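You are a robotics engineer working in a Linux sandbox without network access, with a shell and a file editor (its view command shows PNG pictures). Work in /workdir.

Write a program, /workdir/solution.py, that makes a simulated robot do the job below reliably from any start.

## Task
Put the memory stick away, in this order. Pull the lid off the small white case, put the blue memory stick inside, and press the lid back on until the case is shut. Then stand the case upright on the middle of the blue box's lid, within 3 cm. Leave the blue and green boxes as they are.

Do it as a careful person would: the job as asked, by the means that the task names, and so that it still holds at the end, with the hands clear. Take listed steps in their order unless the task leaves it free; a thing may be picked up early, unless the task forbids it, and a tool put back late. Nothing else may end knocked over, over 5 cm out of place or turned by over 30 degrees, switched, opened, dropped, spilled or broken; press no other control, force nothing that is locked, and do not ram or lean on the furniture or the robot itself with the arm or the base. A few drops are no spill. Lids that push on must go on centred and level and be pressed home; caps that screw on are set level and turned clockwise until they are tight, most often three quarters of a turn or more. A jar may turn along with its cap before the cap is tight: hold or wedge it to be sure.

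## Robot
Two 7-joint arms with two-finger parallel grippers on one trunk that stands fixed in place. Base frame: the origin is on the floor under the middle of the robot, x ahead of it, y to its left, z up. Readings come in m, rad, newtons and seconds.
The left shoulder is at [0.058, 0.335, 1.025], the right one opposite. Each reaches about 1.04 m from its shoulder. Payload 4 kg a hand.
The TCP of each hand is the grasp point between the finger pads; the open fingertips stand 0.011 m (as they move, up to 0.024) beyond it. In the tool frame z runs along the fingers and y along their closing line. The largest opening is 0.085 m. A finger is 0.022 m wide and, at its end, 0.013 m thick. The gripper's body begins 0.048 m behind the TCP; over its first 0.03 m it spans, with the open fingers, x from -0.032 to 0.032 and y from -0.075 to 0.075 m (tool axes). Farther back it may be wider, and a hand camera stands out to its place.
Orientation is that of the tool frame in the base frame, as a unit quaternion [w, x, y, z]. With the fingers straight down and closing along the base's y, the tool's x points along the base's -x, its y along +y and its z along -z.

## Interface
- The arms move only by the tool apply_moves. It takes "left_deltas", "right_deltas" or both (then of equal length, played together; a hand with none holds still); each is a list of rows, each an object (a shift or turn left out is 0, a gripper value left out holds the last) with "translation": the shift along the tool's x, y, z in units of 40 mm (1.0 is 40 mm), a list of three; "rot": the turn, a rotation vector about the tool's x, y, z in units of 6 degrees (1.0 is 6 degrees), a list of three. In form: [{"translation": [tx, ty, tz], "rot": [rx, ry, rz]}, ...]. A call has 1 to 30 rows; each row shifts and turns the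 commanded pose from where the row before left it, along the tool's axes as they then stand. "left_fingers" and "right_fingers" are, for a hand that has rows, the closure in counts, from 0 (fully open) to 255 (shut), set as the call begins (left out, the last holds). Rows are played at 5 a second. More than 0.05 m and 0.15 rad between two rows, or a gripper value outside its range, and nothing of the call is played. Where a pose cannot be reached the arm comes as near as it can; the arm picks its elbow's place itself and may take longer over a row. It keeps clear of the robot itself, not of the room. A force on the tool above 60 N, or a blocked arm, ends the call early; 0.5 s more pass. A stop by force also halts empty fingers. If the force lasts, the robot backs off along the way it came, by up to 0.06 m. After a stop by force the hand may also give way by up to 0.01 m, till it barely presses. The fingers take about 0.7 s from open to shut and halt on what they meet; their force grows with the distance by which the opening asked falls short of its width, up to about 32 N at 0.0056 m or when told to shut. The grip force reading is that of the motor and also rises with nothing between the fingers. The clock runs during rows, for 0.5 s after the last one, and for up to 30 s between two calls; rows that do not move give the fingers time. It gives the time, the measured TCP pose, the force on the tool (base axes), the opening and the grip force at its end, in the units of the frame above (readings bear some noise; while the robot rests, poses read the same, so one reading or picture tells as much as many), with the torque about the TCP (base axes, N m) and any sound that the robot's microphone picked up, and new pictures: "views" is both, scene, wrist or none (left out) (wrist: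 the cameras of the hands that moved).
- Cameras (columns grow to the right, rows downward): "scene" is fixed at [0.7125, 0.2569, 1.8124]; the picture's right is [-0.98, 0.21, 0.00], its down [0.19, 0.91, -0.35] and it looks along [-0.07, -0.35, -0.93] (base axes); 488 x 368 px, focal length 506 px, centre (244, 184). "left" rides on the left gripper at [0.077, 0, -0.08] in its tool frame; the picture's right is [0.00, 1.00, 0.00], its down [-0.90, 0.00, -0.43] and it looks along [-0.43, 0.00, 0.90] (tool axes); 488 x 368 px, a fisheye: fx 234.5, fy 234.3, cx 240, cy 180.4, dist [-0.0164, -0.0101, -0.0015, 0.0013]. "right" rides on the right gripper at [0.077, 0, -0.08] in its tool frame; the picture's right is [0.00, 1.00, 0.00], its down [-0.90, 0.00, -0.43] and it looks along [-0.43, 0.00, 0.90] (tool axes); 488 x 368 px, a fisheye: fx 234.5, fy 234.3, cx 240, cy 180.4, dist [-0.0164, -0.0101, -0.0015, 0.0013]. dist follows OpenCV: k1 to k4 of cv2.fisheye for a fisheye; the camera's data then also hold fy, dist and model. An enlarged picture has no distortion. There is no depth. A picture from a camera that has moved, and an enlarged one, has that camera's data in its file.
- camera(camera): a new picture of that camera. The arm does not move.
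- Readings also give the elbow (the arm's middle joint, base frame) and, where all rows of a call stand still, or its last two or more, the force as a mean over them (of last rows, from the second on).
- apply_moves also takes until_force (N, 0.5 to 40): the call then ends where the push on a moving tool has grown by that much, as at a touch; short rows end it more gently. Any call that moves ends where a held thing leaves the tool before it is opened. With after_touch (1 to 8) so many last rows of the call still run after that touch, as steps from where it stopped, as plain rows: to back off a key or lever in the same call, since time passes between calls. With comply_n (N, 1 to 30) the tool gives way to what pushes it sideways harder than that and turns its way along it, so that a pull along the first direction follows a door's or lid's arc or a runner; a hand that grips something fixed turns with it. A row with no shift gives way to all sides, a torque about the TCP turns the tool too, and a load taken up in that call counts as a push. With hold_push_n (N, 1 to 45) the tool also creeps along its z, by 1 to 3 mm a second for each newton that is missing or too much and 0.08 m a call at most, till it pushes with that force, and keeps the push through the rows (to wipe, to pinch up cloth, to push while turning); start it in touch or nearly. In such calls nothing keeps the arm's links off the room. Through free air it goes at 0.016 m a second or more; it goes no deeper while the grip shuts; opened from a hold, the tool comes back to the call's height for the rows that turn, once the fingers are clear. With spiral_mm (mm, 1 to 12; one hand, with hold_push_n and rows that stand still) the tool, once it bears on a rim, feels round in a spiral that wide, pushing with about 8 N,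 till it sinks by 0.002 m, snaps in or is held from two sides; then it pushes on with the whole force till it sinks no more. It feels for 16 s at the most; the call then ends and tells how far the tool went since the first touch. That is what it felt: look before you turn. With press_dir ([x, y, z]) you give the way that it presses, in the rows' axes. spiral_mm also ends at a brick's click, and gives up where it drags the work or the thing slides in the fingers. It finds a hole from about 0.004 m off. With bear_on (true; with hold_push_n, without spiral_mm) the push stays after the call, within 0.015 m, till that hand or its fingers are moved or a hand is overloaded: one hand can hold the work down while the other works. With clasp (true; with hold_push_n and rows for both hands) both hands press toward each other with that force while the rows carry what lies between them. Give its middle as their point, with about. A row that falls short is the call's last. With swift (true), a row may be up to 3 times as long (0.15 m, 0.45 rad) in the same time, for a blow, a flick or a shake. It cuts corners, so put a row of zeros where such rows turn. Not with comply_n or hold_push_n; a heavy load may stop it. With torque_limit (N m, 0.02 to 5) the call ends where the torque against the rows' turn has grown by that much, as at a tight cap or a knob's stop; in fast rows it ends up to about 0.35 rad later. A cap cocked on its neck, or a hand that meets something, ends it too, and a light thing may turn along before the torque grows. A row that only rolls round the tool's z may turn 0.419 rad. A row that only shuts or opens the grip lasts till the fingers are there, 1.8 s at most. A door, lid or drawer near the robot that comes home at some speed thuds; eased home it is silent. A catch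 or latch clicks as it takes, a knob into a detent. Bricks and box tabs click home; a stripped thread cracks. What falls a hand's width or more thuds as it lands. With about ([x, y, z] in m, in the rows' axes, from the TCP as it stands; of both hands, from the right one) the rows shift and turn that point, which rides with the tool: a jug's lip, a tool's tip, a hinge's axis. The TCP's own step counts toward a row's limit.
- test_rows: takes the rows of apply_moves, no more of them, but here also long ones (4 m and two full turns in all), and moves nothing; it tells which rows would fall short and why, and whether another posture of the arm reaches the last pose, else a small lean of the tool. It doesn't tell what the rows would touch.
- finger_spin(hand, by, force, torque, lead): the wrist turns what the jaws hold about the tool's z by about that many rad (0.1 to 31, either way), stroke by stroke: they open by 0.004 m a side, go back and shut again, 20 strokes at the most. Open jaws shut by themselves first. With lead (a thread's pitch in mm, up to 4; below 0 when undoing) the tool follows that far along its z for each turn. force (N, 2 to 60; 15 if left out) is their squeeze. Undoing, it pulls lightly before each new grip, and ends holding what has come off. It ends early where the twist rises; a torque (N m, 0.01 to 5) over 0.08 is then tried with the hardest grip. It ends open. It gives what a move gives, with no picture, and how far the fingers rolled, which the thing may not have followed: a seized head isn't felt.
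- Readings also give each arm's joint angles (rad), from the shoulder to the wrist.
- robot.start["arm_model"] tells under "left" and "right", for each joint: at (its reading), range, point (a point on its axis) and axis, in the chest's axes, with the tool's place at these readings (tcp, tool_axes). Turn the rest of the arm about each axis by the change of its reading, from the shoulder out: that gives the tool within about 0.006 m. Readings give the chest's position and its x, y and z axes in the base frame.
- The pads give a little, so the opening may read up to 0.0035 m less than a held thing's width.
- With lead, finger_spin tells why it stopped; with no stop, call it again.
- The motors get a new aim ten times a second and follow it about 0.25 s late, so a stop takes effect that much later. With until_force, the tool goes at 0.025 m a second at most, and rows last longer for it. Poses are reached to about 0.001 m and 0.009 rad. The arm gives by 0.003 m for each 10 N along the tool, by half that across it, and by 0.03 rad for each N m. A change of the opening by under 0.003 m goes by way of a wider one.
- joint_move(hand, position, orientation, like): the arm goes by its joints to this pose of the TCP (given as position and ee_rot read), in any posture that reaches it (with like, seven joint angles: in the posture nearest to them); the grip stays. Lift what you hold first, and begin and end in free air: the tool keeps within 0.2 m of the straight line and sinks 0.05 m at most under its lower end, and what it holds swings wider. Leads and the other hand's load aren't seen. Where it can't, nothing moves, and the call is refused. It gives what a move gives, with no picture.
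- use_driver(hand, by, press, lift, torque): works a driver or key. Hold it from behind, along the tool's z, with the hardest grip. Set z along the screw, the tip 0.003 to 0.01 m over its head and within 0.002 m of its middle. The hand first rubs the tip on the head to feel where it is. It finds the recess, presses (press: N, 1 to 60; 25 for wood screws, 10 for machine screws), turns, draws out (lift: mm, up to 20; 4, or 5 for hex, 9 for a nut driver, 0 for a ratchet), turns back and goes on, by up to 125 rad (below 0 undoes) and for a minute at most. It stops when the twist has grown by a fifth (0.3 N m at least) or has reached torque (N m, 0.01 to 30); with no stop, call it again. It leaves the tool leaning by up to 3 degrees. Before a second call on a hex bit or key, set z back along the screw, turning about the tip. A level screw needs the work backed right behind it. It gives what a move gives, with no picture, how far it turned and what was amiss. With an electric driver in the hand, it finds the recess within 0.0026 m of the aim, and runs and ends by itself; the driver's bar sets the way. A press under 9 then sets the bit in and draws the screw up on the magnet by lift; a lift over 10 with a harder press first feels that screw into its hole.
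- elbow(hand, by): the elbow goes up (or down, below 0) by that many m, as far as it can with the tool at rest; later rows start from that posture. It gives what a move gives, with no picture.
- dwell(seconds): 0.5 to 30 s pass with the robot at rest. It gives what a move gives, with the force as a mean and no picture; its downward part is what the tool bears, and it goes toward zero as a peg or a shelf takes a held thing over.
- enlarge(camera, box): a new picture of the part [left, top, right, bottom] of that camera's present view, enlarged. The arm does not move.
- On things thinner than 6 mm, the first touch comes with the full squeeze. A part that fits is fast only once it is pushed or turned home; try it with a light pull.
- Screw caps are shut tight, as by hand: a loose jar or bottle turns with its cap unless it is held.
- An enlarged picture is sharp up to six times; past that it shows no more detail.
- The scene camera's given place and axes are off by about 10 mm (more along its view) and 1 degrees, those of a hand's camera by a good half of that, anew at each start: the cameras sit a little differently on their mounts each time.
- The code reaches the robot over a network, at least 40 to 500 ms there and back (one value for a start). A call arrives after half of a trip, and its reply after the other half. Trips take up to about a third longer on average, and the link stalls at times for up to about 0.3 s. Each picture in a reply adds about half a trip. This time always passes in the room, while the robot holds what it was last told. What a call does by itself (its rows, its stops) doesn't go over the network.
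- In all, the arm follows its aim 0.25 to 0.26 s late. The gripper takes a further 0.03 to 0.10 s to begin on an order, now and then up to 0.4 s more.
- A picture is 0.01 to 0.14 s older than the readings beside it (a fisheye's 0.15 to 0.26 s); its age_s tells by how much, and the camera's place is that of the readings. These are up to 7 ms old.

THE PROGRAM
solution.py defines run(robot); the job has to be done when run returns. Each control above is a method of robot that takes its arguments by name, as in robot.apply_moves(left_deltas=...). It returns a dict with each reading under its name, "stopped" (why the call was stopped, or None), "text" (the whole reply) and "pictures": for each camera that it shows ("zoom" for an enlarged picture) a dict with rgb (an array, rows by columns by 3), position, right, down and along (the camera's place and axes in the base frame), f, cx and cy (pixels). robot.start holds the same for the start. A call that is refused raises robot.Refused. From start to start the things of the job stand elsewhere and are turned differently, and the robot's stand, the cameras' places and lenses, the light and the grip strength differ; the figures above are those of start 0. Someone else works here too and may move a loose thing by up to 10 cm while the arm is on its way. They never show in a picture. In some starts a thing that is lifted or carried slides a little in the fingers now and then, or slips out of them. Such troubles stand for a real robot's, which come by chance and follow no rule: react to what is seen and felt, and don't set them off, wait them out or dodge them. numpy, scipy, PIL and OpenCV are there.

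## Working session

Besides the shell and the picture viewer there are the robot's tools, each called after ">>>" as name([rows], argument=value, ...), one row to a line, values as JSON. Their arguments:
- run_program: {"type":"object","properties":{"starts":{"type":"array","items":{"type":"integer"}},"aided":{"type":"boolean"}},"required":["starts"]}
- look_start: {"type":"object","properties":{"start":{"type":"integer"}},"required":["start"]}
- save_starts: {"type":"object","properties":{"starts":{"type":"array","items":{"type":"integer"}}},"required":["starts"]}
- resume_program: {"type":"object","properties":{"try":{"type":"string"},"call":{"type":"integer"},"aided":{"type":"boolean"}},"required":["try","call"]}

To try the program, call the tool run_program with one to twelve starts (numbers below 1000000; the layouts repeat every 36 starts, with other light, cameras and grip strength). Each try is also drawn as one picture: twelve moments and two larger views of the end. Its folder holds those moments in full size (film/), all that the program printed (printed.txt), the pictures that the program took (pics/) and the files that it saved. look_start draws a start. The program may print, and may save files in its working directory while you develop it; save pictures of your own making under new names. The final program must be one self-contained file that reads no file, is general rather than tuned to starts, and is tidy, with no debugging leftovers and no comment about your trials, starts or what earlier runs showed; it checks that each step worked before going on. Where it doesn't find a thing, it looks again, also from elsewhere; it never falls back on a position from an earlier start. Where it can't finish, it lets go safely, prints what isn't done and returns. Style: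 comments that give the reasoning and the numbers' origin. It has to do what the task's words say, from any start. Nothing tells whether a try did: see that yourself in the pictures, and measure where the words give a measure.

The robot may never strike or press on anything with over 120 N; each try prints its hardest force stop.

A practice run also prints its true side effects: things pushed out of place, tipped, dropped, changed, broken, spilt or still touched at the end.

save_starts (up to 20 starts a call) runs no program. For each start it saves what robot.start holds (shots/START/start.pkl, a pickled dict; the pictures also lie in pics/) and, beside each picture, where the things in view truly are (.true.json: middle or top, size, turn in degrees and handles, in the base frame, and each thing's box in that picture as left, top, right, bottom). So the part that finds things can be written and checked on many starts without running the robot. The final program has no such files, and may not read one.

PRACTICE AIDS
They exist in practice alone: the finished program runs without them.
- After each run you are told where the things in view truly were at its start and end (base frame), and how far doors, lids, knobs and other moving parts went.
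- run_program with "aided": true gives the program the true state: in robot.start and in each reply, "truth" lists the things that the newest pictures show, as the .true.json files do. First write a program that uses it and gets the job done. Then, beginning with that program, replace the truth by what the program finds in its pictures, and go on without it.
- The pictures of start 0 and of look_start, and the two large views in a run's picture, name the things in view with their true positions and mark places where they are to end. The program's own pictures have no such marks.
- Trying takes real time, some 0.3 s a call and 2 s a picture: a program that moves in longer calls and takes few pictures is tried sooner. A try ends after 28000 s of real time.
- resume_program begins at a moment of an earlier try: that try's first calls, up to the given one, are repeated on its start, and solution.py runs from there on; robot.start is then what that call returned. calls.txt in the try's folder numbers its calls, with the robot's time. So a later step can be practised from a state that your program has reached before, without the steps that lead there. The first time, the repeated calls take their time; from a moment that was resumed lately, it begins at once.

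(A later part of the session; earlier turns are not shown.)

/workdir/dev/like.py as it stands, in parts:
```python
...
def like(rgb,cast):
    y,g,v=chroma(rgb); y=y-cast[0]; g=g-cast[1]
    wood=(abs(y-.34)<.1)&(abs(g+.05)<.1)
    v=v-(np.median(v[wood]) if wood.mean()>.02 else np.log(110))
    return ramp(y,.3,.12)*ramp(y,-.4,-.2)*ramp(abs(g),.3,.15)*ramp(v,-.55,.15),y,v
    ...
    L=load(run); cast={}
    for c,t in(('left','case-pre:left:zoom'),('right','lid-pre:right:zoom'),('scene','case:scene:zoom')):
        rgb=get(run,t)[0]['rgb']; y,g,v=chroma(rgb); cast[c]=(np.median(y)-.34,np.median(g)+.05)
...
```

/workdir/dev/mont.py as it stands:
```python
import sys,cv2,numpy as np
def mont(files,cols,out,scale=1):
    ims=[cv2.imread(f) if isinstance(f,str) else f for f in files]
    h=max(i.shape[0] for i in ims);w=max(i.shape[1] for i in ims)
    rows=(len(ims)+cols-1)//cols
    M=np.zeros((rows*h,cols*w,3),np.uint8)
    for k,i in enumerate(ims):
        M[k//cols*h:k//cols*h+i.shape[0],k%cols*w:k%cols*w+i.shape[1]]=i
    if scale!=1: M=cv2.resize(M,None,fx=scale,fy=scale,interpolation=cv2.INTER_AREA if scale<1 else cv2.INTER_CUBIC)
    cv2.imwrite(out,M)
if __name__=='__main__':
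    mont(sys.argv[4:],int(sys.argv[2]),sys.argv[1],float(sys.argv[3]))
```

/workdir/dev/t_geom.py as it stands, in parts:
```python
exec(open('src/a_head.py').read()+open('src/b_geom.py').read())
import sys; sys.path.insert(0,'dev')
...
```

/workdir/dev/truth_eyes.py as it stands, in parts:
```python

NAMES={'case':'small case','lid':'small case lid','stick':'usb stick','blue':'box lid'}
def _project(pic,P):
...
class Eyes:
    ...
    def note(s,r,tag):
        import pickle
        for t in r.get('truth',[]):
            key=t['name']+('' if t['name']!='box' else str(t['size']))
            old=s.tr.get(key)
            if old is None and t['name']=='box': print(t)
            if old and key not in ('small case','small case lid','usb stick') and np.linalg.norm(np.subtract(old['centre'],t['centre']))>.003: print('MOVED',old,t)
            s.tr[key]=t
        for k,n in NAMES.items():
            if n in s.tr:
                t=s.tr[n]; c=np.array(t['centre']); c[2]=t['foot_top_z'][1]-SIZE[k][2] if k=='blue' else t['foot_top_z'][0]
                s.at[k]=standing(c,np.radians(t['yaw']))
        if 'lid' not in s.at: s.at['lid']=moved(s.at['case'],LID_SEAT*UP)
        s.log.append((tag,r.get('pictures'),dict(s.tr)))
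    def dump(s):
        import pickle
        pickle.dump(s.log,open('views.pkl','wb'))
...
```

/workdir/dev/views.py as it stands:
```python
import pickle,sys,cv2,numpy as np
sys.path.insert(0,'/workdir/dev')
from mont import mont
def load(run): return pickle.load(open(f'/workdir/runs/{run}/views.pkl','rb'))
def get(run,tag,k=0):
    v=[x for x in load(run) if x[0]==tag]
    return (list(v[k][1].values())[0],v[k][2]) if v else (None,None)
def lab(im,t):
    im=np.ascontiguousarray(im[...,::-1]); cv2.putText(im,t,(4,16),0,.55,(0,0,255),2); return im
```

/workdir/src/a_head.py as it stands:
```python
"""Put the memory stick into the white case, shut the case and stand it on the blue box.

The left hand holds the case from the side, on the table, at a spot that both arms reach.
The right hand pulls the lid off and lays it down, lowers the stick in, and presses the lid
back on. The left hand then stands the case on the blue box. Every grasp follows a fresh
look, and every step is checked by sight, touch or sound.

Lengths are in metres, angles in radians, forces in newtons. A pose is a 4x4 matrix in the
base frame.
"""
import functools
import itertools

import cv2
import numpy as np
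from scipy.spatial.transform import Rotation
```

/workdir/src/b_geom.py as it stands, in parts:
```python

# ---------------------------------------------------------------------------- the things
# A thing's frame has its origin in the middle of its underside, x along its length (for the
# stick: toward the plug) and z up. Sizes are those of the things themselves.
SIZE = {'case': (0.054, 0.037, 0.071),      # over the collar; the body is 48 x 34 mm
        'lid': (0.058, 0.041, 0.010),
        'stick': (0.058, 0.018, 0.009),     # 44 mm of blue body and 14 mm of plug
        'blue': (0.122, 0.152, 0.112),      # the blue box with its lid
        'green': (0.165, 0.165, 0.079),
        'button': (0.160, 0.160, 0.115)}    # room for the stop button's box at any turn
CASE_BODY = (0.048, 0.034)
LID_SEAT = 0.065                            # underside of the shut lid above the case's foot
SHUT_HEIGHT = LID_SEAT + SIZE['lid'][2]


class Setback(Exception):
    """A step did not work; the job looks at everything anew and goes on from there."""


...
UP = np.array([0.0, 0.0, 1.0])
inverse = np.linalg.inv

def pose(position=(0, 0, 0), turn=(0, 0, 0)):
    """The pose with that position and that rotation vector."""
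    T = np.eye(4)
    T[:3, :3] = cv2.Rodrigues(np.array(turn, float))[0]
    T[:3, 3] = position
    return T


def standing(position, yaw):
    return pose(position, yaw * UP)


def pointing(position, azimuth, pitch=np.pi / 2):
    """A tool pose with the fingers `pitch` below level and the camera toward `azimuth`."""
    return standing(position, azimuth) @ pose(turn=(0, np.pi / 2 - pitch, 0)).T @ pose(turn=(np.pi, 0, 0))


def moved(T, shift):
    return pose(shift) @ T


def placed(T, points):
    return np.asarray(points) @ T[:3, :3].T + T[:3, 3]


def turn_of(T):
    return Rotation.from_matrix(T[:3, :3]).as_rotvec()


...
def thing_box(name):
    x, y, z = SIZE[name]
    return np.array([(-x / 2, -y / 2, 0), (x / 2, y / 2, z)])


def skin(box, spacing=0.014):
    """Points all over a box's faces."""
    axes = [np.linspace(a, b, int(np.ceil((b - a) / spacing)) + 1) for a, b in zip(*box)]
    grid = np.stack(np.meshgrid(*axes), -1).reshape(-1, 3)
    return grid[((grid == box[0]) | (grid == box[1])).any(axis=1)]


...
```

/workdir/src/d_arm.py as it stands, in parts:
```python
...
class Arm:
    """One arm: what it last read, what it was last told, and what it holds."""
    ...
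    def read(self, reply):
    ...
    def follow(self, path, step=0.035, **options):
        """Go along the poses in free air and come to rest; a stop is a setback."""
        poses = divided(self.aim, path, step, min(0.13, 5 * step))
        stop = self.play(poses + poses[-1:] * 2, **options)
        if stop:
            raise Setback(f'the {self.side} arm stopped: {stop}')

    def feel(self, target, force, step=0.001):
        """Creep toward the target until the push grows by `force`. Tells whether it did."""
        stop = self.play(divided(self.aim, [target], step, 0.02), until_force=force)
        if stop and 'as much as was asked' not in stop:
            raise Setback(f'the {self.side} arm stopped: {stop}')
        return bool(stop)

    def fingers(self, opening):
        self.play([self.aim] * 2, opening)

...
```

```bash
cd /workdir; python - <<'E'
import re
s=open('src/b_geom.py').read()
a=s.index('# -----'); b=s.index('class Setback')
s=s[:a]+'''# ---------------------------------------------------------------------------- the things
# A thing's frame has its origin in the middle of its underside, x along its length (for the
# stick: toward the plug) and z up. Sizes are those of the things themselves.
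SIZE = {'shut case': (0.058, 0.041, 0.075),
        'open case': (0.054, 0.037, 0.071),     # over the collar; the body is 48 x 34 mm
        'lid': (0.058, 0.041, 0.010),
        'stick': (0.058, 0.018, 0.009),         # 44 mm of blue body and 14 mm of plug
        'blue box': (0.122, 0.152, 0.112),
        'green box': (0.165, 0.160, 0.079),
        'button': (0.200, 0.200, 0.110)}        # room for the stop button's box at any turn
LID_SEAT = SIZE['shut case'][2] - SIZE['lid'][2]


'''+s[b:]
open('src/b_geom.py','w').write(s)
E
cat > src/c_eyes.py <<'E'


# ---------------------------------------------------------------------------- seeing
def rings(*sections, power=6, x=0.0):
    """Points round a rounded rectangle (a superellipse) for each (length, width, height) in mm."""
    angle = np.linspace(0, 2 * np.pi, 48, endpoint=False)
    unit = np.column_stack([np.cos(angle), np.sin(angle)])
    unit /= np.linalg.norm(unit, power, axis=1, keepdims=True)
    return np.vstack([np.column_stack([unit * (length / 2, width / 2) + (x, 0), np.full(48, z)])
                      for length, width, z in sections]) / 1000


def corners(name):
    return np.array(list(itertools.product(*thing_box(name).T)))


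# What draws a thing's outline: convex parts, the foremost first; -1 marks a hollow.
LID_SHAPE = rings((58, 41, 0), (58, 41, 8), (55, 38, 10))
BODY_SHAPE = rings((44, 30, 0), (48, 33, 3), (51, 35, 65))
SHAPES = {'lid': [(LID_SHAPE, 1)],
          'shut case': [(LID_SHAPE + LID_SEAT * UP, 1), (BODY_SHAPE, 1)],
          'open case': [(rings((50, 33, 71)), -1), (rings((54, 37, 65), (54, 37, 71)), 1), (BODY_SHAPE, 1)],
          'stick': [(rings((41, 15, 0), (44, 18, 2), (44, 18, 7), (41, 15, 9), power=10, x=-7), 1)],
          'blue box': [(corners('blue box'), 1)],
          'green box': [(corners('green box'), 1)]}
PLUG = skin(np.array([(0.019, -0.004, 0.003), (0.027, 0.004, 0.006)]), 0.002)

# Colours as (yellowness, greenness): logarithms of channel ratios, 0 for the white case. The
# wood lies this far from white in any light, and so serves as the white balance.
WOOD = np.array([0.34, -0.05])
CAMERAS = ('scene', 'left', 'right')
BOUND, FREE = 1e-4, 1.0                     # spreads of a pose that may not, or may, change
ON_TABLE = (FREE, FREE, BOUND, BOUND, BOUND, FREE)
IN_HAND = (0.006, 0.006, 0.006, 0.1, 0.1, 0.1)

Sighting = collections.namedtuple('Sighting', 'view points planes sure pose')


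def ramp(x, zero, one):
    return np.clip((x - zero) / (one - zero), 0, 1)


def tints(rgb):
    """Yellowness and greenness, and the logarithm of brightness."""
    red, green, blue = np.log(cv2.GaussianBlur(rgb.astype(np.float32), (0, 0), 0.8) + 4).transpose(2, 0, 1)
    return np.dstack([(red + green) / 2 - blue, green - red]), green


def stated_pose(picture):
    T = pose(picture['position'])
    T[:3, :3] = np.column_stack([picture['right'], picture['down'], picture['along']])
    return T


class View:
    """A picture without distortion, and for each thing how much each pixel looks like it."""

    def __init__(self, picture, camera, cast):
        self.index = 6 * CAMERAS.index(camera)
        self.stated = stated_pose(picture)
        self.f, self.centre = picture['f'], np.array([picture['cx'], picture['cy']])
        tint, bright = tints(picture['rgb'])
        yellow, green = (tint - np.float32(cast)).transpose(2, 0, 1)
        wood = (abs(yellow - WOOD[0]) < 0.12) & (abs(green - WOOD[1]) < 0.1)
        bright = bright - (np.median(bright[wood]) if wood.mean() > 0.02 else np.log(110))
        grey = ramp(yellow, 0.3, 0.12) * ramp(yellow, -0.4, -0.2) * ramp(abs(green), 0.3, 0.15)
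        white = grey * ramp(bright, -0.6, 0.5)      # the fingers lie near -0.7, the lid near 0.45
        self.like = {'lid': white, 'shut case': white, 'open case': white,
                     'stick': ramp(yellow, -0.1, -0.5) * ramp(green, 0.1, 0.3),     # (-0.8, 0.5)
                     'blue box': ramp(yellow, -0.15, -0.45) * ramp(green, 0.3, 0.15),   # (-0.6, 0)
                     'green box': ramp(green, 0.15, 0.5) * ramp(yellow, -0.1, 0.1),     # (0.4, 0.7)
                     'button': ramp(green, -0.4, -0.7),
                     'wood': wood & (bright > -0.6),
                     'hand': (grey > 0.5) & (bright < -0.3)}

    def frame(self, belief):
        """The camera's pose, corrected for how it sits on its mount."""
        return self.stated @ pose(*belief[self.index:self.index + 6].reshape(2, 3))

    def pixels(self, points):
        return self.centre + self.f * points[..., :2] / np.maximum(points[..., 2:], 0.01)

    def rays(self, pixels):
        return np.insert((pixels - self.centre) / self.f, 2, 1, axis=-1)

    def sample(self, name, pixels):
        return cv2.remap(self.like[name].astype(np.float32), pixels.astype(np.float32), None,
                         cv2.INTER_LINEAR, borderMode=cv2.BORDER_REPLICATE)

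    def shows(self, pixels):
        return ((pixels > 2) & (pixels < np.array(self.like['wood'].shape[::-1]) - 3)).all(axis=-1)

    def outline(self, name, T):
        """Points of the thing (at T in the camera's frame) on its outline, and the outward normals."""
        found, nearer = [], []
        for part, sign in SHAPES[name]:
            pixels = self.pixels(placed(T, part)).astype(np.float32)
            a = cv2.convexHull(pixels, returnPoints=False)[:, 0]
            b = np.roll(a, -1)
            lengths = np.linalg.norm(pixels[b] - pixels[a], axis=1)
            run = np.interp(np.linspace(0.5, 59.5, 60) / 60 * lengths.sum(),
                            np.append(0, lengths.cumsum()), np.arange(len(a) + 1))
            k, share = run.astype(int), run[:, None] % 1
            points = part[a[k]] * (1 - share) + part[b[k]] * share
            normals = sign * (pixels[b[k]] - pixels[a[k]])[:, ::-1] * (1, -1) / lengths[k, None]
            bare = [all(cv2.pointPolygonTest(hull, p.tolist(), False) < 0 for hull in nearer)
                    for p in self.pixels(placed(T, points))]
            found.append(np.hstack([points, normals])[bare])
            nearer += [pixels[a]] * (sign > 0)
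        return np.hsplit(np.vstack(found), [3])

    def edges(self, name, T, reach):
        """Seek the thing's edge up to `reach` metres to each side of its outline.

        Returns the outline's points that have one, the planes from the camera through these
        edges, and the share of the outline that is confirmed, leaving out what a hand hides.
        """
        points, normals = self.outline(name, T)
        pixels = self.pixels(placed(T, points))
        span = max(3, int(reach * self.f / T[2, 3]))
        profile = self.sample(name, pixels[:, None] + np.arange(-span - 3, span + 4)[:, None] * normals[:, None])
        fall = profile[:, :-4] - profile[:, 4:]
        offsets = np.arange(-span - 1, span + 2)
        best = 1 + np.argmax((fall * (1 - 0.5 * abs(offsets) / span))[:, 1:-1], axis=1)
        before, peak, after = (fall[np.arange(len(best)), best + i] for i in (-1, 0, 1))
        offset = offsets[best] + np.clip((after - before) / np.maximum(4 * peak - 2 * before - 2 * after, 1e-6), -1, 1)
        seen = self.shows(pixels) & (peak > 0.07)
        hidden = ~self.shows(pixels) | (self.sample('hand', (pixels - 3 * normals)[None])[0] > 0.5)
        close = seen & (abs(offset) < span / 2 + 0.5)
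        planes = np.cross(self.rays(pixels + offset[:, None] * normals), np.insert(normals[:, ::-1] * (1, -1), 2, 0, axis=1))
        planes /= np.linalg.norm(planes, axis=1, keepdims=True)
        return points[seen], planes[seen], close.sum() / max((close | ~hidden).sum(), 0.6 * len(points))


class Eyes:
    """Finds the things, and learns on the way how the cameras sit and how high the table is."""

    def __init__(self):
        # Six corrections for each camera, in its own frame, then the table's height. The
        # spreads are the data sheet's; a table is 0.78 m high, give or take.
        self.belief = np.append(np.zeros(18), 0.78)
        hand = [0.005] * 3 + [0.008] * 3
        self.certainty = np.diag(np.array([0.01, 0.01, 0.02] + [0.016] * 3 + hand + hand + [0.03]) ** -2)

    @property
    def table(self):
        return self.belief[18]

    def solve(self, sightings, guess, spread, blur=0.0, steps=4):
        """The pose and the corrections that best put the outlines on the edges that were found.

        Errors along one outline go together, so it counts as 10 measurements only, each good
        to 0.3 mm or half a pixel. Cauchy weights disarm stray edges.
        """
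        prior = np.diag(np.append(np.zeros(19), np.array(spread) ** -2.0))
        prior[:19, :19] = self.certainty
        rests = spread[2] == BOUND          # then the thing rises and sinks with the table
        x = np.zeros(25)
        for step in range(steps + 1):
            T = moved(guess, x[19:22] + rests * x[18] * UP)
            T[:3, :3] = pose(turn=x[22:])[:3, :3] @ T[:3, :3]
            if step == steps:
                return T, self.belief + x[:19], H
            H, slope = prior.copy(), prior @ x
            for view, points, planes, *_ in sightings:
                C = view.frame(self.belief + x[:19])
                seen = placed(inverse(C) @ T, points)
                error = (seen * planes).sum(axis=1)
                normals = planes @ C[:3, :3].T
                J = np.zeros((len(points), 25))
                J[:, view.index:view.index + 6] = -np.hstack([planes, np.cross(seen, planes)])
                J[:, 18] = rests * normals[:, 2]
                J[:, 19:] = np.hstack([normals, np.cross(points @ T[:3, :3].T, normals)])
                noise = 0.0003 + 0.5 * seen[:, 2] / view.f
                weight = 10 / 60 / noise ** 2 / (1 + (error / (noise + blur)) ** 2)
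                H += J.T @ (weight[:, None] * J)
                slope += J.T @ (weight * error)
            x -= np.linalg.solve(H, slope)

    def align(self, view, name, guess, spread, start=None):
        """Draw the thing's outline onto its edges, from 6 mm off down to 1.5 mm."""
        T, belief = guess if start is None else start, self.belief
        scale = max(1, SIZE[name][0] / 0.08)
        for reach in scale * np.array([0.006, 0.005, 0.003, 0.002, 0.0015]):
            found = (view,) + view.edges(name, inverse(view.frame(belief)) @ T, reach)
            T, belief, _ = self.solve([found], guess, spread, reach / 3 - 0.0005)
        return Sighting(view, *view.edges(name, inverse(view.frame(belief)) @ T, reach), T)
E
sed -i 's/^import functools/import collections\nimport functools/' src/a_head.py
cat > dev/vis.py <<'E'
import sys,pickle,glob; sys.path.insert(0,'/workdir/dev')
from views import *
exec(''.join(open('/workdir/src/'+f).read() for f in('a_head.py','b_geom.py','c_eyes.py')))
TN={'shut case':'small case','open case':'small case','lid':'small case lid','stick':'usb stick','blue box':'box lid','green box':'box[0.165, 0.16, 0.079]'}
def tpose(tr,name):
    t=tr[TN[name]]; c=np.array(t['centre'],float); c[2]=t['foot_top_z'][1]-SIZE[name][2] if name=='blue box' else t['foot_top_z'][0]
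    return standing(c,np.radians(t['yaw']))
def casts(L):
    out={}
    for c,t in(('left','case-pre:left:zoom'),('right','lid-c1:right:zoom'),('scene','case:scene:zoom')):
        p=[list(x[1].values())[0] for x in L if x[0]==t][0]; tint,b=tints(p['rgb']); m=(b>np.percentile(b,40))&(b<np.percentile(b,80))
        out[c]=np.median(tint[m],0)-WOOD
    return out
def draw(E,pic,view,name,T,belief=None,txt=''):
    im=np.ascontiguousarray(pic['rgb'][...,::-1]); Tc=inverse(view.frame(E.belief if belief is None else belief))@T
    pts,n=view.outline(name,Tc)
    for p in view.pixels(placed(Tc,pts)): cv2.circle(im,(int(round(p[0]*8)),int(round(p[1]*8))),10,(0,0,255),-1,cv2.LINE_AA,3)
    cv2.putText(im,txt,(4,18),0,.6,(0,255,255),2); return im
E
cat > dev/t1.py <<'E'
from vis import *
import time
run=sys.argv[1]; L=load(run); cs=casts(L); E=Eyes(); E.belief[18]=.785
T={'case-far:left':'shut case','case-pre:left':'shut case','case-set:left':'shut case','lid-c1:right':'shut case','lid-c2:right':'shut case','lid-gripped:right':'lid','lid-gripped:left':'lid','lid-laid:right':'lid','case-open:left':'open case','stick-pre:right':'stick','case-filled:right':'open case','lid-above:right':'lid','lid-above:left':'lid','stick-far:right':'stick'}
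ims=[]
for tag,pics,tr in L:
    k=tag[:-5]
    if tag.endswith('zoom') and k in T:
        name=T[k]; cam=k.split(':')[1]; v=View(pics['zoom'],cam,cs[cam]); G=tpose(tr,name); t0=time.time()
        sp=IN_HAND if 'above' in k or 'gripped' in k else ON_TABLE
        s=E.align(v,name,G,sp); Tn,b,_=E.solve([s],G,sp)
        print(k,'sure %.2f'%s.sure,np.round((s.pose-G)[:3,3]*1000,1),np.round(np.degrees(turn_of(s.pose@inverse(G))),1),np.round(b[v.index:v.index+3]*1000,1),'%.2fs'%(time.time()-t0))
        ims.append(draw(E,pics['zoom'],v,name,Tn,b,k+' %.2f'%s.sure))
mont(ims,5,'/workdir/dev/m1.png',.64)
E
cd dev; python t1.py 009_start6
```

```text
case-far:left sure 0.44 [ 8.4 -2.  -9.3] [-0.   0.   0.1] [ 0.   0.1 -0.2] 0.05s
stick-far:right sure 0.98 [ 10.1  -1.1 -13.7] [-0.   0.  -0.2] [-0.   0.2 -0.3] 0.03s
case-pre:left sure 0.66 [-1.  -8.5 -2.2] [ 0.  -0.  -0.6] [ 0.  -0.1 -0. ] 0.03s
case-set:left sure 0.67 [-2.1 -5.9 -1.7] [ 0.  -0.  -1.1] [-0. -0. -0.] 0.03s
lid-c1:right sure 1.00 [-1.2  2.3 -4.3] [-0.  -0.  -0.6] [-0.   0.  -0.1] 0.03s
lid-c2:right sure 0.81 [2.1 1.  0.4] [-0.  -0.  -0.5] [ 0. -0.  0.] 0.03s
lid-gripped:right sure 0.95 [ 1.3  1.  -0.4] [2.6 1.2 0. ] [ 1.1 -0.2 -0.4] 0.03s
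lid-gripped:left sure 0.90 [-1.2 -3.1 -2.2] [-5.  -2.4 -0.4] [-1.5 -0.  -2.3] 0.03s
lid-laid:right sure 1.00 [ 2.8  0.7 -1.5] [ 0.   0.  -0.6] [ 0.  0. -0.] 0.03s
case-open:left sure 0.48 [-2.5 -3.7 -2.9] [-0. -0. -2.] [-0.  -0.1 -0.1] 0.04s
stick-pre:right sure 1.00 [2.  0.7 1.5] [ 0.  0. -0.] [ 0. -0.  0.] 0.03s
case-filled:right sure 0.64 [-6.1  3.6 -7.6] [-0.  -0.  -0.1] [ 0.  -0.2 -0.1] 0.04s
case-filled:right sure 0.72 [ 1.   2.9 -7.9] [-0.  -0.  -0.4] [ 0.   0.1 -0.2] 0.04s
lid-above:right sure 0.89 [ 1.4  0.8 -0.5] [0.5 1.  0. ] [ 1.1 -0.  -0.4] 0.03s
lid-above:left sure 0.96 [-0.8 -4.8 -1.7] [ 0.4 -0.6  0.8] [-1.7  1.  -3. ] 0.02s
```

View /workdir/dev/m1.png

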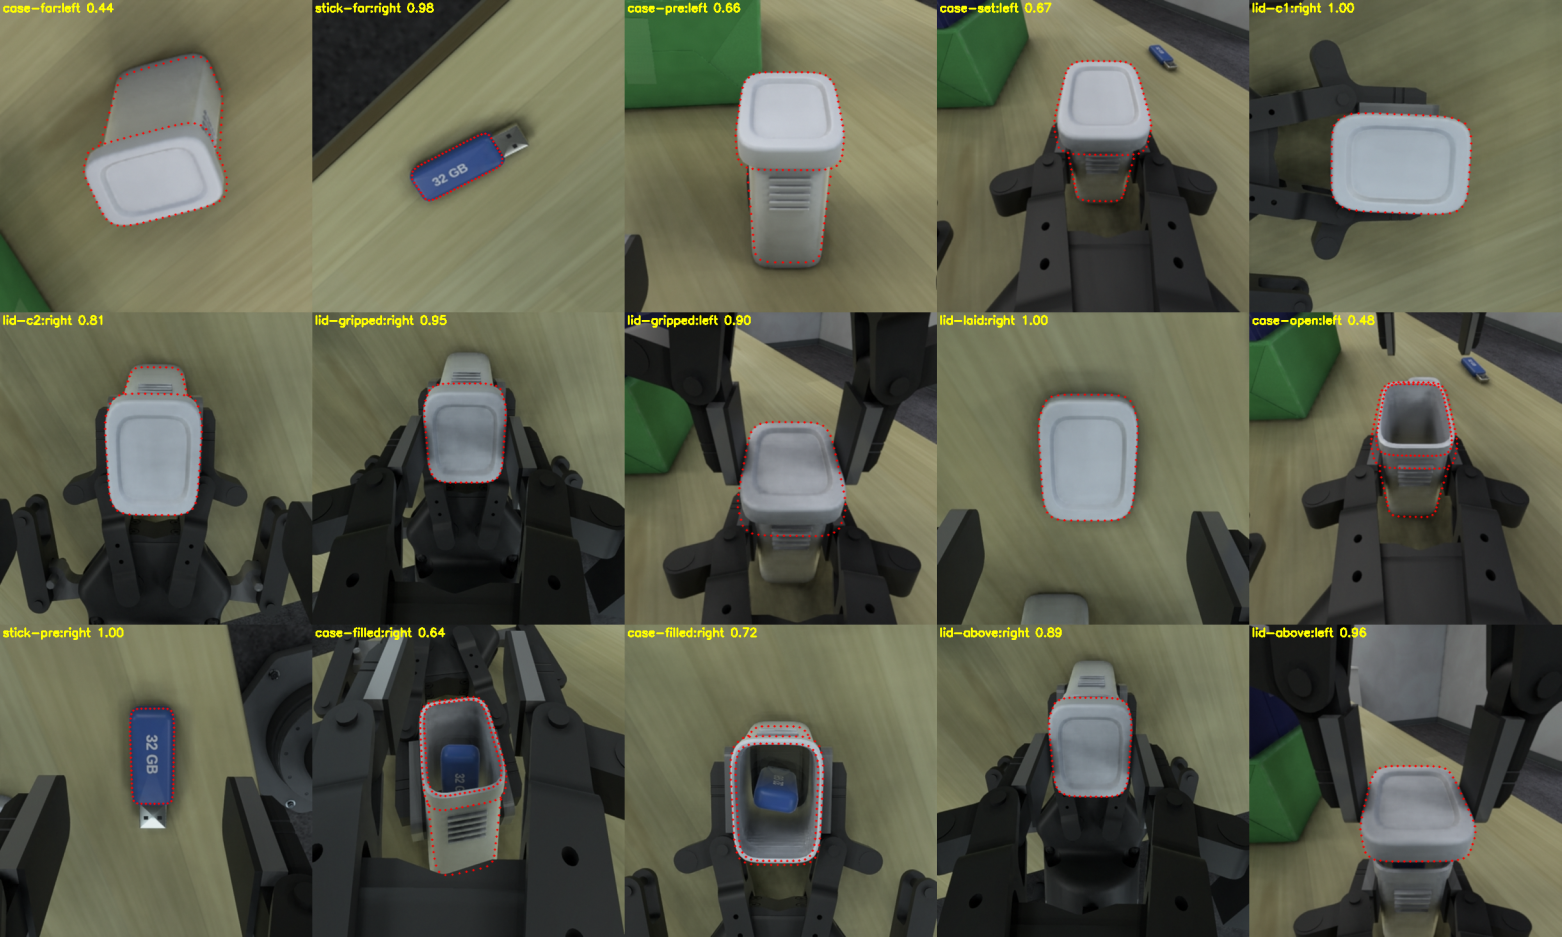

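```bash
cd /workdir/dev; cat > shape.py <<'E'
from vis import *
import vis
from scipy.spatial import cKDTree
P0=dict(lL=58,lW=41,lH=10,lr=1.5,lrz=2,lp=6,lb=0.3,lz=65,fL=46,fW=32,bL=49,bW=34,tL=51,tW=35,bp=6,cL=52,cW=35.5,cz=65,ch=71,iL=49,iW=32.5,sL=44,sW=18,sx=-7,sr=1.5,sp=10)
K=list(P0); th=np.array([P0[k] for k in K],float)
def shapes(th):
    p=type('p',(),dict(zip(K,th)))
    lid=rings((p.lL-2*p.lb,p.lW-2*p.lb,0),(p.lL,p.lW,1),(p.lL,p.lW,p.lH-p.lrz),(p.lL-2*p.lr,p.lW-2*p.lr,p.lH),power=p.lp)
    body=rings((p.fL,p.fW,0),(p.bL,p.bW,3),(p.tL,p.tW,65),power=p.bp)
    return {'lid':[(lid,1)],'shut case':[(lid+p.lz/1000*UP,1),(body,1)],
     'open case':[(rings((p.iL,p.iW,p.ch),power=p.bp),-1),(rings((p.cL,p.cW,p.cz),(p.cL,p.cW,p.ch),power=p.bp),1),(body,1)],
     'stick':[(rings((p.sL-2*p.sr,p.sW-2*p.sr,0),(p.sL,p.sW,2),(p.sL,p.sW,7),(p.sL-2*p.sr,p.sW-2*p.sr,9),power=p.sp,x=p.sx),1)]}
TT={'case-far:left':'shut case','case-pre:left':'shut case','case-set:left':'shut case','lid-c1:right':'shut case','lid-c2:right':'shut case','lid-laid:right':'lid','lid-pre:right':'lid','case-open:left':'open case','stick-pre:right':'stick','stick-pre:left':'stick','case-filled:right':'open case','lid-above:right':'lid','lid-above:left':'lid','stick-far:right':'stick','case:scene':'shut case','stick:scene':'stick','case-set:scene':'shut case','blue:scene':'blue box','case-done:left':'shut case'}
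runs=[r.split('/')[-2] for r in sorted(glob.glob('/workdir/runs/0*/views.pkl'))]
data=[]
for run in runs:
    L=load(run); cs=casts(L); D=[]
    for tag,pics,tr in L:
        k=tag[:-5]
        if tag.endswith('zoom') and k in TT and tr[TN[TT[k]]]['tilt']<1:
            cam=k.split(':')[1]; v=View(pics['zoom'],cam,cs[cam]); v.like={n:v.like[n] for n in(TT[k],'hand','wood')}; G=tpose(tr,TT[k])
            if abs(G[2,3]-.785)<.0015: G[2,3]=.785
            D.append([k,TT[k],v,G,pics['zoom'],G])
    E=Eyes(); E.belief[18]=.785; E.certainty[18,18]=1e9; data.append((run,E,D))
def coarse(E,v,name,G):
    # best image shift of the outline
    T=inverse(v.frame(E.belief))@G; pts,n=v.outline(name,T); px=v.pixels(placed(T,pts)); R=int((.045 if v.index==0 else .016)*v.f/T[2,3]); best=[]
    sh=np.array([(a,b) for a in range(-R,R+1,3) for b in range(-R,R+1,3)])
    sc=(v.sample(name,px[None]+sh[:,None]-3*n)-v.sample(name,px[None]+sh[:,None]+3*n)).mean(1)
    d=sh[sc.argmax()]*T[2,3]/v.f
    return moved(G,v.stated[:3,:2]@d)
SP=(.0004,.0004,.0003,.004,.004,.006)
# first mounts
for run,E,D in data:
    E0=Eyes(); E0.belief[18]=.785; H=E.certainty.copy(); S=[]
    for d in D:
        k,name,v,G=d[:4]; st=coarse(E0,v,name,G); s=E0.align(v,name,st,(.02,.02,.02,.02,.02,.05))
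        if s.sure>.45:
            T,b,H=E.solve([s],G,(.002,)*3+(.01,)*3,.01,8); E.belief=b; E.certainty=H[:19,:19]-H[:19,19:]@np.linalg.solve(H[19:,19:],H[19:,:19])
prior=Eyes().certainty; prior[18,18]=1e9
for it,reach in enumerate([.004,.004,.003,.003,.002,.002,.002,.0015,.0015,.0015]):
    base=shapes(th); SHAPES.update(base); n=len(th)
    der=[shapes(th+.01*np.eye(n)[i]) for i in range(n)]
    trees={}
    for name in base:
        pts=np.vstack([p for p,_ in base[name]]); trees[name]=(cKDTree(pts),np.stack([(np.vstack([p for p,_ in d[name]])-pts)/.01 for d in der],-1))
    Hs=np.eye(n)/3**2; gs=Hs@(th-np.array(list(P0.values()))); back=[]; q={}
    for run,E,D in data:
        N=19+6*len(D); H=np.zeros((n+N,n+N)); g=np.zeros(n+N); H[n:n+19,n:n+19]=prior; g[n:n+19]=prior@(E.belief-np.append(np.zeros(18),.785))
        for j,d in enumerate(D):
            k,name,v,G,pic,T=d; C=v.frame(E.belief); o=n+19+6*j
            H[o:o+6,o:o+6]+=np.diag(np.array(SP)**-2); g[o:o+6]+=np.array(SP)**-2*np.append((T-G)[:3,3],turn_of(T@inverse(G)))
            points,planes,sure=v.edges(name,inverse(C)@T,reach*(2 if 'box' in name else 1)); q.setdefault(k,[]).append(sure)
            if sure<.3: continue
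            seen=placed(inverse(C)@T,points); e=(seen*planes).sum(1); nm=planes@C[:3,:3].T; J=np.zeros((len(e),n+N))
            J[:,n+v.index:n+v.index+6]=-np.hstack([planes,np.cross(seen,planes)]); J[:,o:o+6]=np.hstack([nm,np.cross(points@T[:3,:3].T,nm)])
            if name in trees:
                dist,ii=trees[name][0].query(points); J[:,:n]=np.einsum('ni,nik->nk',nm@T[:3,:3],trees[name][1][ii])
            noise=.0003+.5*seen[:,2]/v.f; w=10/60/noise**2/(1+(e/(noise+reach/3-.0005))**2)
            H+=J.T@(w[:,None]*J); g+=J.T@(w*e)
        A=np.linalg.solve(H[n:,n:],np.column_stack([H[n:,:n],g[n:]])); Hs+=H[:n,:n]-H[:n,n:]@A[:,:n]; gs+=g[:n]-H[:n,n:]@A[:,n]; back.append(A)
    dth=-np.linalg.solve(Hs,gs); th=th+dth
    for (run,E,D),A in zip(data,back):
        dx=-(A[:,n]+A[:,:n]@dth); E.belief=E.belief+dx[:19]
        for j,d in enumerate(D):
            x=dx[19+6*j:25+6*j]; T=moved(d[5],x[:3]); T[:3,:3]=pose(turn=x[3:])[:3,:3]@T[:3,:3]; d[5]=T
print({k:(round(t,1),round(s,2)) for k,t,s in zip(K,th.tolist(),np.sqrt(np.diag(np.linalg.inv(Hs))).tolist())})
for k,v in q.items(): print(k,np.round(v,2))
for run,E,D in data: print(run,np.round(E.belief[:18]*1000).astype(int))
pickle.dump({run:E.belief for run,E,D in data},open('mounts.pkl','wb'))
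run,E,D=data[0]; SHAPES.update(shapes(th))
mont([draw(E,d[4],d[2],d[1],d[5],txt=d[0]) for d in D if 'scene' not in d[0]][:12],4,'m1.png',.8)
E
time python shape.py
```

```text
{'lL': (55.7, 0.09), 'lW': (39.5, 0.08), 'lH': (8.9, 0.18), 'lr': (0.4, 0.12), 'lrz': (0.9, 0.22), 'lp': (5.1, 0.07), 'lb': (0.5, 0.1), 'lz': (65.6, 0.13), 'fL': (43.7, 0.61), 'fW': (30.7, 0.38), 'bL': (47.8, 0.15), 'bW': (33.8, 0.12), 'tL': (45.7, 0.34), 'tW': (32.5, 0.17), 'bp': (5.0, 0.09), 'cL': (48.4, 0.22), 'cW': (34.3, 0.12), 'cz': (64.5, 0.33), 'ch': (71.3, 0.18), 'iL': (44.1, 0.15), 'iW': (31.2, 0.11), 'sL': (43.8, 0.13), 'sW': (16.9, 0.07), 'sx': (-6.4, 0.15), 'sr': (1.7, 0.15), 'sp': (10.3, 0.89)}
blue:scene [0.98 0.98 0.94 0.97 0.95 1.   1.   1.   0.98 0.93 1.   0.93 0.9  0.97
 0.98 0.75 0.73 0.97 0.97]
case:scene [0.81 1.   1.   0.84 0.91 0.78 0.86 0.82 0.93 0.85 0.88 1.   0.8 ]
stick:scene [1.   0.13 1.   0.91 1.   1.   1.   1.   1.   1.   1.   1.   1.   1.
 1.   0.   1.   0.   1.   1.   1.   1.   1.   0.   0.9  0.9 ]
case-far:left [0.82 0.9  0.85 0.87 0.86 0.89 0.9  0.97 0.86 0.89 0.86 0.88 0.89]
stick-far:right [1.   0.89 1.   0.96 1.   1.   1.   1.   1.   0.94 1.   0.98 1.  ]
case-pre:left [0.98 0.93 0.98 0.96 0.99 0.96 0.98 0.98 0.96 0.37 0.97 0.99 0.96 0.38
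 0.97]
case-set:left [0.78 0.94 0.8  0.78 0.78 0.81 0.8  0.84 0.89 0.82 0.83 0.79 0.8 ]
case-set:scene [0.91 0.97 0.85 0.93 0.86 1.   0.96 0.94 0.91 0.87 0.88 1.   0.81]
lid-c1:right [1.   1.   0.97 1.   0.84 1.   1.   0.85 1.   1.   1.   1.   1.  ]
lid-c2:right [0.94 0.95 0.95 0.95 0.94 0.95 0.95 0.96 0.97 0.94 0.95 0.96 0.95]
lid-laid:right [1. 1. 1. 1. 1. 1. 1. 1. 1. 1. 1. 1. 1.]
case-open:left [0.81 0.8  0.82 0.77 0.79 0.86 0.89 0.85 0.82 0.84 0.78 0.82]
stick-pre:right [1.   0.88 0.95 1.   1.   1.  ]
case-filled:right [0.93 0.97 0.91 0.96 0.9  0.96 0.97 0.88 0.97 0.93 0.97]
lid-pre:right [1. 1. 1. 1. 1. 1.]
lid-above:right [0.91 0.92 0.82 0.89 0.92 0.84]
lid-above:left [0.96 0.94 0.96 0.98 0.98 1.  ]
case-done:left [0.99 0.95 1.   1.   0.99 1.  ]
stick-pre:left [0.75]
009_start6 [  5 -11 -15 -19   4 -16  -5   2  -3   3  14  -3   3   2   5   8  -3 -13]
010_start0 [  7 -12   8  14   0   6  -2  -4  -9  -7   7  -5   4   6   2  -1   2   1]
010_start1 [  0  -6   0  -1  -7 -11   4   0   1  -4   0  -8   6  -6   2   5  -4  -1]
010_start11 [ 1  0  8 -5  2 -9 -3  0 -4 -3 -1  1  2  2 -4  3 -1 -3]
010_start12 [ -3   0  -2  -6 -13  11  -6  -3  -6 -12   0   3   2  -2 -19  -6 -12   9]
010_start15 [ 7 -4  2 -4 -2 21 -7  1  5  3  9 -6 -1 -2  7  6 -3  0]
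010_start17 [ -8  -1  -1   5  14   8   2   2   2   3 -12   9  -5   3  -4   5   1 -12]
010_start19 [-13 -10 -15   1  -1   7   2  -2  -1   1  -9  -3  -3  -6  -1   4  -6   4]
010_start24 [  5  -4 -13  -8 -15 -10   2  -5  -1   8  -3  -2  -4   5   7  -3  -4   1]
010_start27 [-4 -6  3 -6 -2 -6  2  1  3 -1 12  1  2  0 -3  1  4 -5]
010_start32 [ -6  -8  25 -16  -4   5   6  -2  -5   6   2  -4   1   3 -13   0   0  -3]
010_start35 [ -6   4 -10   8  -3   8   1   2   3   2 -11   7   4   1  -8   3   7   1]
010_start4 [ 11  -4   4 -14  -8  12   1   2  -2 -16   8   4   8   1  -5  -2   2   0]
real	0m32.438s
user	0m40.805s
sys	0m1.758s
```

View /workdir/dev/m1.png

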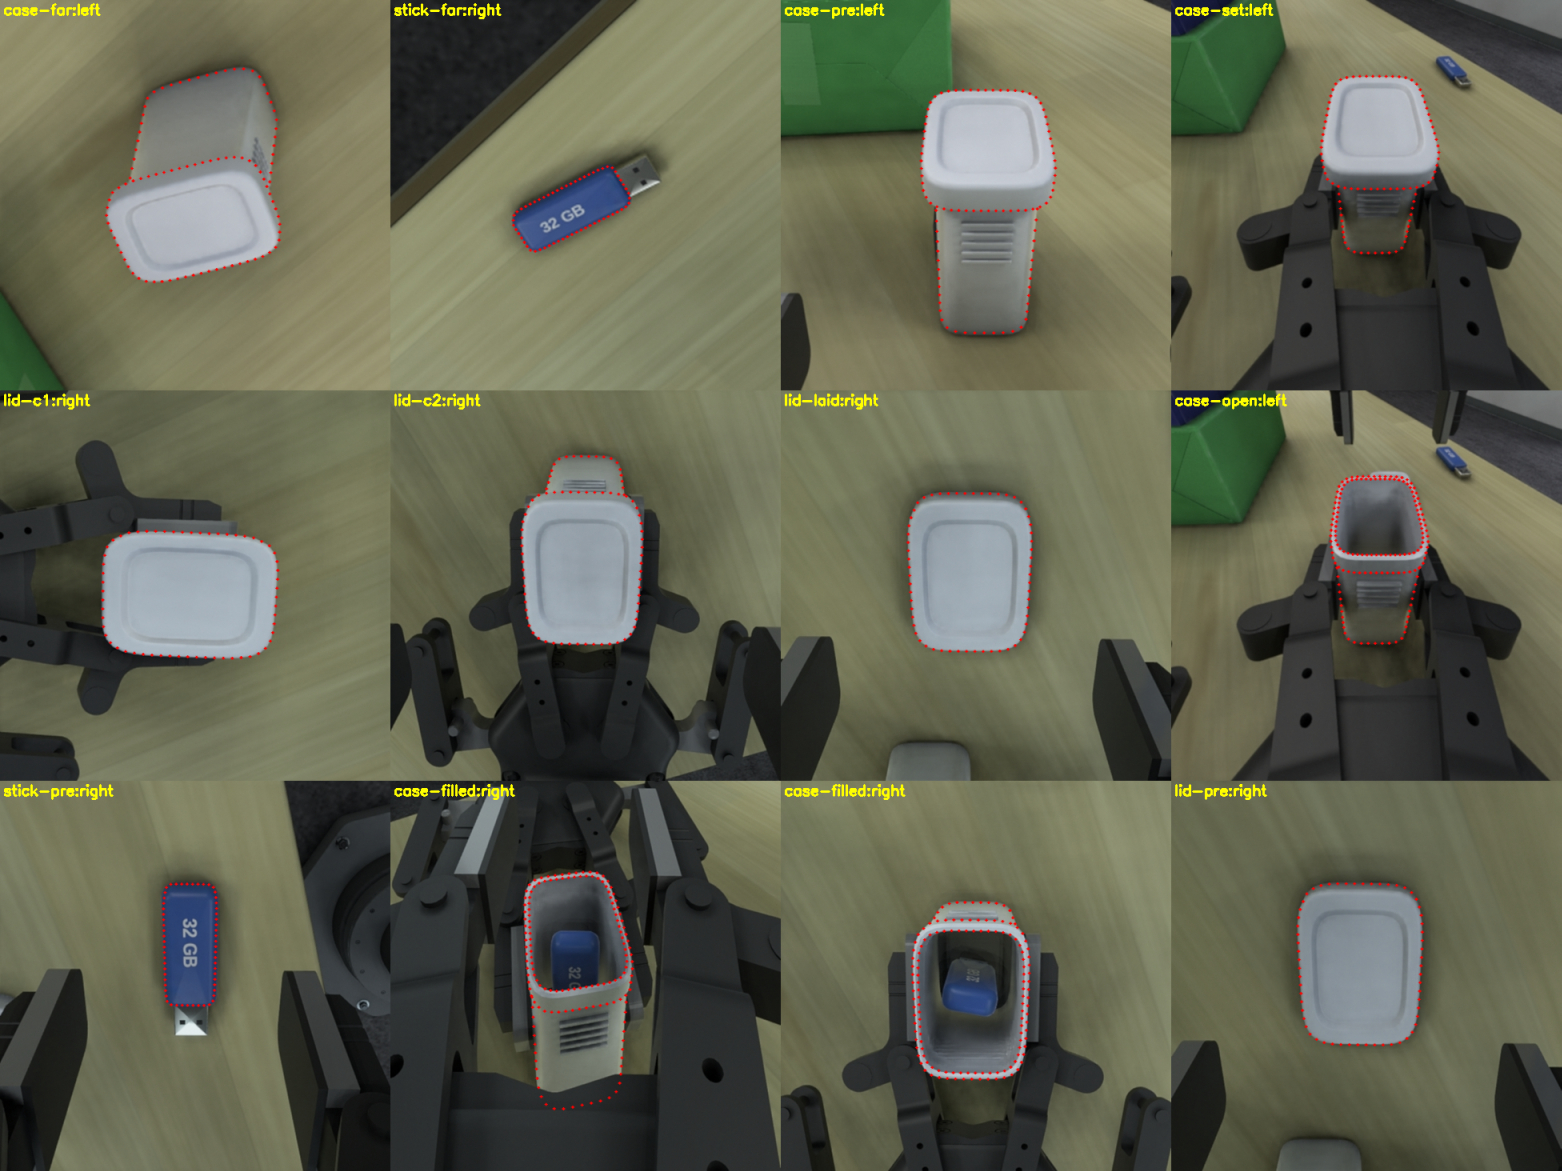

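```bash
cd /workdir/dev; cat > t2.py <<'E'
from vis import *
M=pose((.077,0,-.08)); M[:3,:3]=np.array([[0,1,0],[-.9026,0,-.4305],[-.4305,0,.9026]]).T
for run in('010_start27','010_start19','010_start0','010_start35','010_start24'):
    L=load(run); print(run); last=None
    for tag,pics,tr in L:
        if not pics or 'usb stick' not in tr: continue
        s=tr['usb stick']; key=(s['centre'],s['yaw'])
        if key!=last: print('   ',tag,key); last=key
        if tag in('case-pre:left:full','case-held:left:full','case-set:left:full'):
            T=stated_pose(pics['left'])@inverse(M); print('      ',tag,'tcp',np.round(T[:3,3],3),'stick in tool',np.round(placed(inverse(T),placed(tpose(tr,'stick'),[(-.029,0,.009),(.029,0,.009)]))*1000).tolist())
        if tag.startswith('lid-c1'): break
ims=[lab(get('010_start27',t)[0]['rgb'],t) for t in('case:scene:full','case-pre:left:full','case-held:left:full','case-set:scene:full')]
mont(ims,4,'m1.png',.8)
E
python t2.py; grep -i -E "side effect|moved|pushed|touch" ../runs/010_start27/printed.txt | head
```

```text
010_start27
    start ([0.634, 0.23, 0.789], -142.0)
       case-pre:left:full tcp [0.652 0.193 0.847] stick in tool [[-64.0, -21.0, -35.0], [-59.0, 33.0, -15.0]]
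    case-held:left:full ([0.635, 0.227, 0.789], -142.0)
       case-held:left:full tcp [0.672 0.129 0.823] stick in tool [[-58.0, -20.0, -103.0], [-53.0, 34.0, -83.0]]
       case-set:left:full tcp [0.587 0.057 0.823] stick in tool [[-67.0, -131.0, -140.0], [-62.0, -76.0, -122.0]]
010_start19
    start ([0.574, 0.092, 0.789], 98.0)
       case-pre:left:full tcp [0.724 0.194 0.851] stick in tool [[-33.0, 177.0, 94.0], [-48.0, 168.0, 39.0]]
       case-held:left:full tcp [0.744 0.127 0.823] stick in tool [[-24.0, 177.0, 19.0], [-39.0, 168.0, -36.0]]
       case-set:left:full tcp [ 0.628 -0.002  0.823] stick in tool [[-48.0, 24.0, -69.0], [-63.0, 12.0, -123.0]]
010_start0
    start ([0.625, 0.15, 0.789], 134.0)
       case-pre:left:full tcp [0.686 0.228 0.849] stick in tool [[-32.0, 68.0, 94.0], [-46.0, 95.0, 44.0]]
       case-held:left:full tcp [0.709 0.162 0.823] stick in tool [[-24.0, 71.0, 20.0], [-38.0, 97.0, -29.0]]
       case-set:left:full tcp [0.587 0.057 0.832] stick in tool [[-49.0, -79.0, -36.0], [-62.0, -55.0, -87.0]]
010_start35
    start ([0.575, 0.152, 0.789], -3.0)
       case-pre:left:full tcp [0.653 0.122 0.849] stick in tool [[-69.0, 93.0, -45.0], [-64.0, 38.0, -26.0]]
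       case-held:left:full tcp [0.673 0.058 0.822] stick in tool [[-61.0, 93.0, -117.0], [-55.0, 39.0, -98.0]]
       case-set:left:full tcp [0.608 0.039 0.822] stick in tool [[-60.0, 18.0, -117.0], [-54.0, -35.0, -95.0]]
010_start24
    start ([0.581, 0.132, 0.789], 52.0)
       case-pre:left:full tcp [0.617 0.156 0.849] stick in tool [[-45.0, 65.0, 43.0], [-54.0, 18.0, 11.0]]
       case-held:left:full tcp [0.637 0.092 0.823] stick in tool [[-38.0, 66.0, -29.0], [-47.0, 18.0, -61.0]]
       case-set:left:full tcp [0.607 0.038 0.823] stick in tool [[-49.0, 17.0, -71.0], [-57.0, -33.0, -101.0]]
touch [0.0005 0.     0.0237] [ 0.3 -0.1  0.3]
```

View /workdir/dev/m1.png

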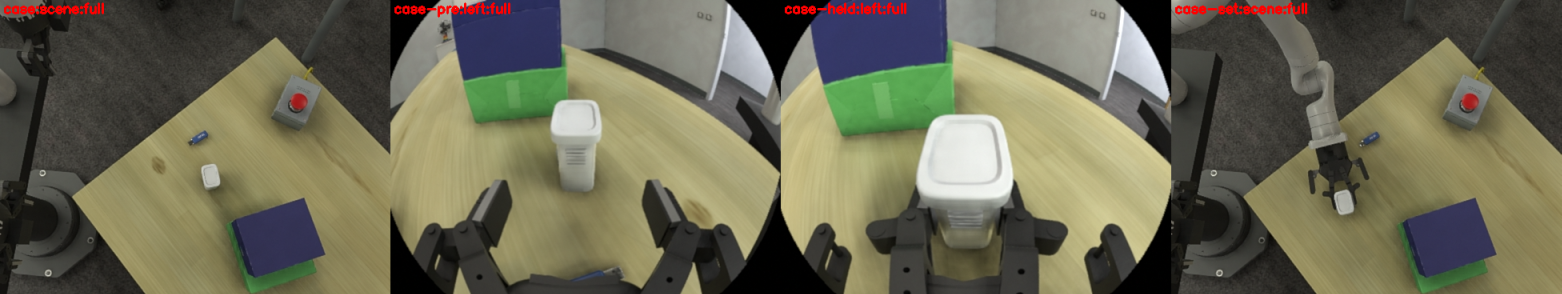

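```bash
cd /workdir; cat > dev/e5.py <<'E'
def run(robot):
    L=Arm(robot,'left')
    az=np.radians(-80)
    G=pointing((.5,-.0,.90),az,np.radians(30))
    L.follow([pointing((.45,.1,1.05),np.radians(170))]); L.follow([pointing((.5,0,1.0),np.radians(-135))]); L.follow([pointing((.5,0,1.0),az)]); L.follow([G],opening=.034)
    for op in(.034,.085):
      L.fingers(op)
      for p in (30,22,18,15,12,8,4):
        L.follow([pointing((.5,0,.785+.065),az,np.radians(p))],.02)
        L.follow([pointing((.5,0,.785+(.055 if p<10 else .04)),az,np.radians(p))],.01,until_force=3) if 0 else None
        t=L.feel(pointing((.5,0,.785),az,np.radians(p)),2.5,.002)
        r=robot.dwell(seconds=.5)
        print(op,p,t,round((L.pose[2,3]-.785)*1000,1),round(np.degrees(np.arcsin(-L.pose[2,2])),1),L.force)
        L.follow([moved(L.aim,.02*UP)],.01)
E
cat src/a_head.py src/b_geom.py src/d_arm.py dev/e5.py > solution.py
```

```text
(no output)
```

>>> run_program(starts=[6], aided=true)

```text
start 6: the program ran to its end; ended at 154 s after 76 calls; force stops 0; side effects: none; picture: runs/011_start6/film.png
truly, at the start (base frame, m): small case middle [0.64, 0.156, 0.82], turned 107.0 degrees; usb stick middle [0.54, -0.107, 0.789], turned 120.0 degrees; box lid middle [0.789, 0.022, 0.963], turned 113.0 degrees; small case lid middle [0.64, 0.156, 0.855], turned 107.0 degrees
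truly, at the end (base frame, m): small case middle [0.64, 0.156, 0.82], turned 107.0 degrees; usb stick middle [0.54, -0.107, 0.789], turned 120.0 degrees; box lid middle [0.789, 0.022, 0.963], turned 113.0 degrees; small case lid middle [0.64, 0.156, 0.855], turned 107.0 degrees; box middle [0.789, 0.022, 0.912], turned 113.0 degrees; box middle [0.794, 0.002, 0.824], turned 113.0 degrees
0.034 30 True 20.9 30.0 [0.5 0.2 0.5]
0.034 22 True 19.1 22.2 [0.  0.6 0.6]
0.034 18 True 24.7 18.0 [-0.3 -0.4  0.5]
0.034 15 True 29.9 14.8 [-0.5 -0.7  0.8]
0.034 12 True 33.9 12.3 [0.2 0.5 0. ]
0.034 8 True 41.4 7.8 [ 0.  -0.4  0.4]
0.034 4 True 46.9 4.2 [ 0.3  0.5 -0.6]
0.085 30 True 15.1 29.8 [0.1 0.9 0.1]
0.085 22 True 18.0 21.9 [ 0.4  0.8 -0.1]
0.085 18 True 24.6 18.1 [ 0.7 -0.4 -0.5]
0.085 15 True 29.7 14.9 [-0.2 -0.6 -0.4]
0.085 12 True 34.6 12.0 [0.1 0.3 0. ]
0.085 8 True 40.6 8.1 [-0.1 -0.5  0.7]
0.085 4 True 47.6 3.8 [0.5 0.4 0.7]
```

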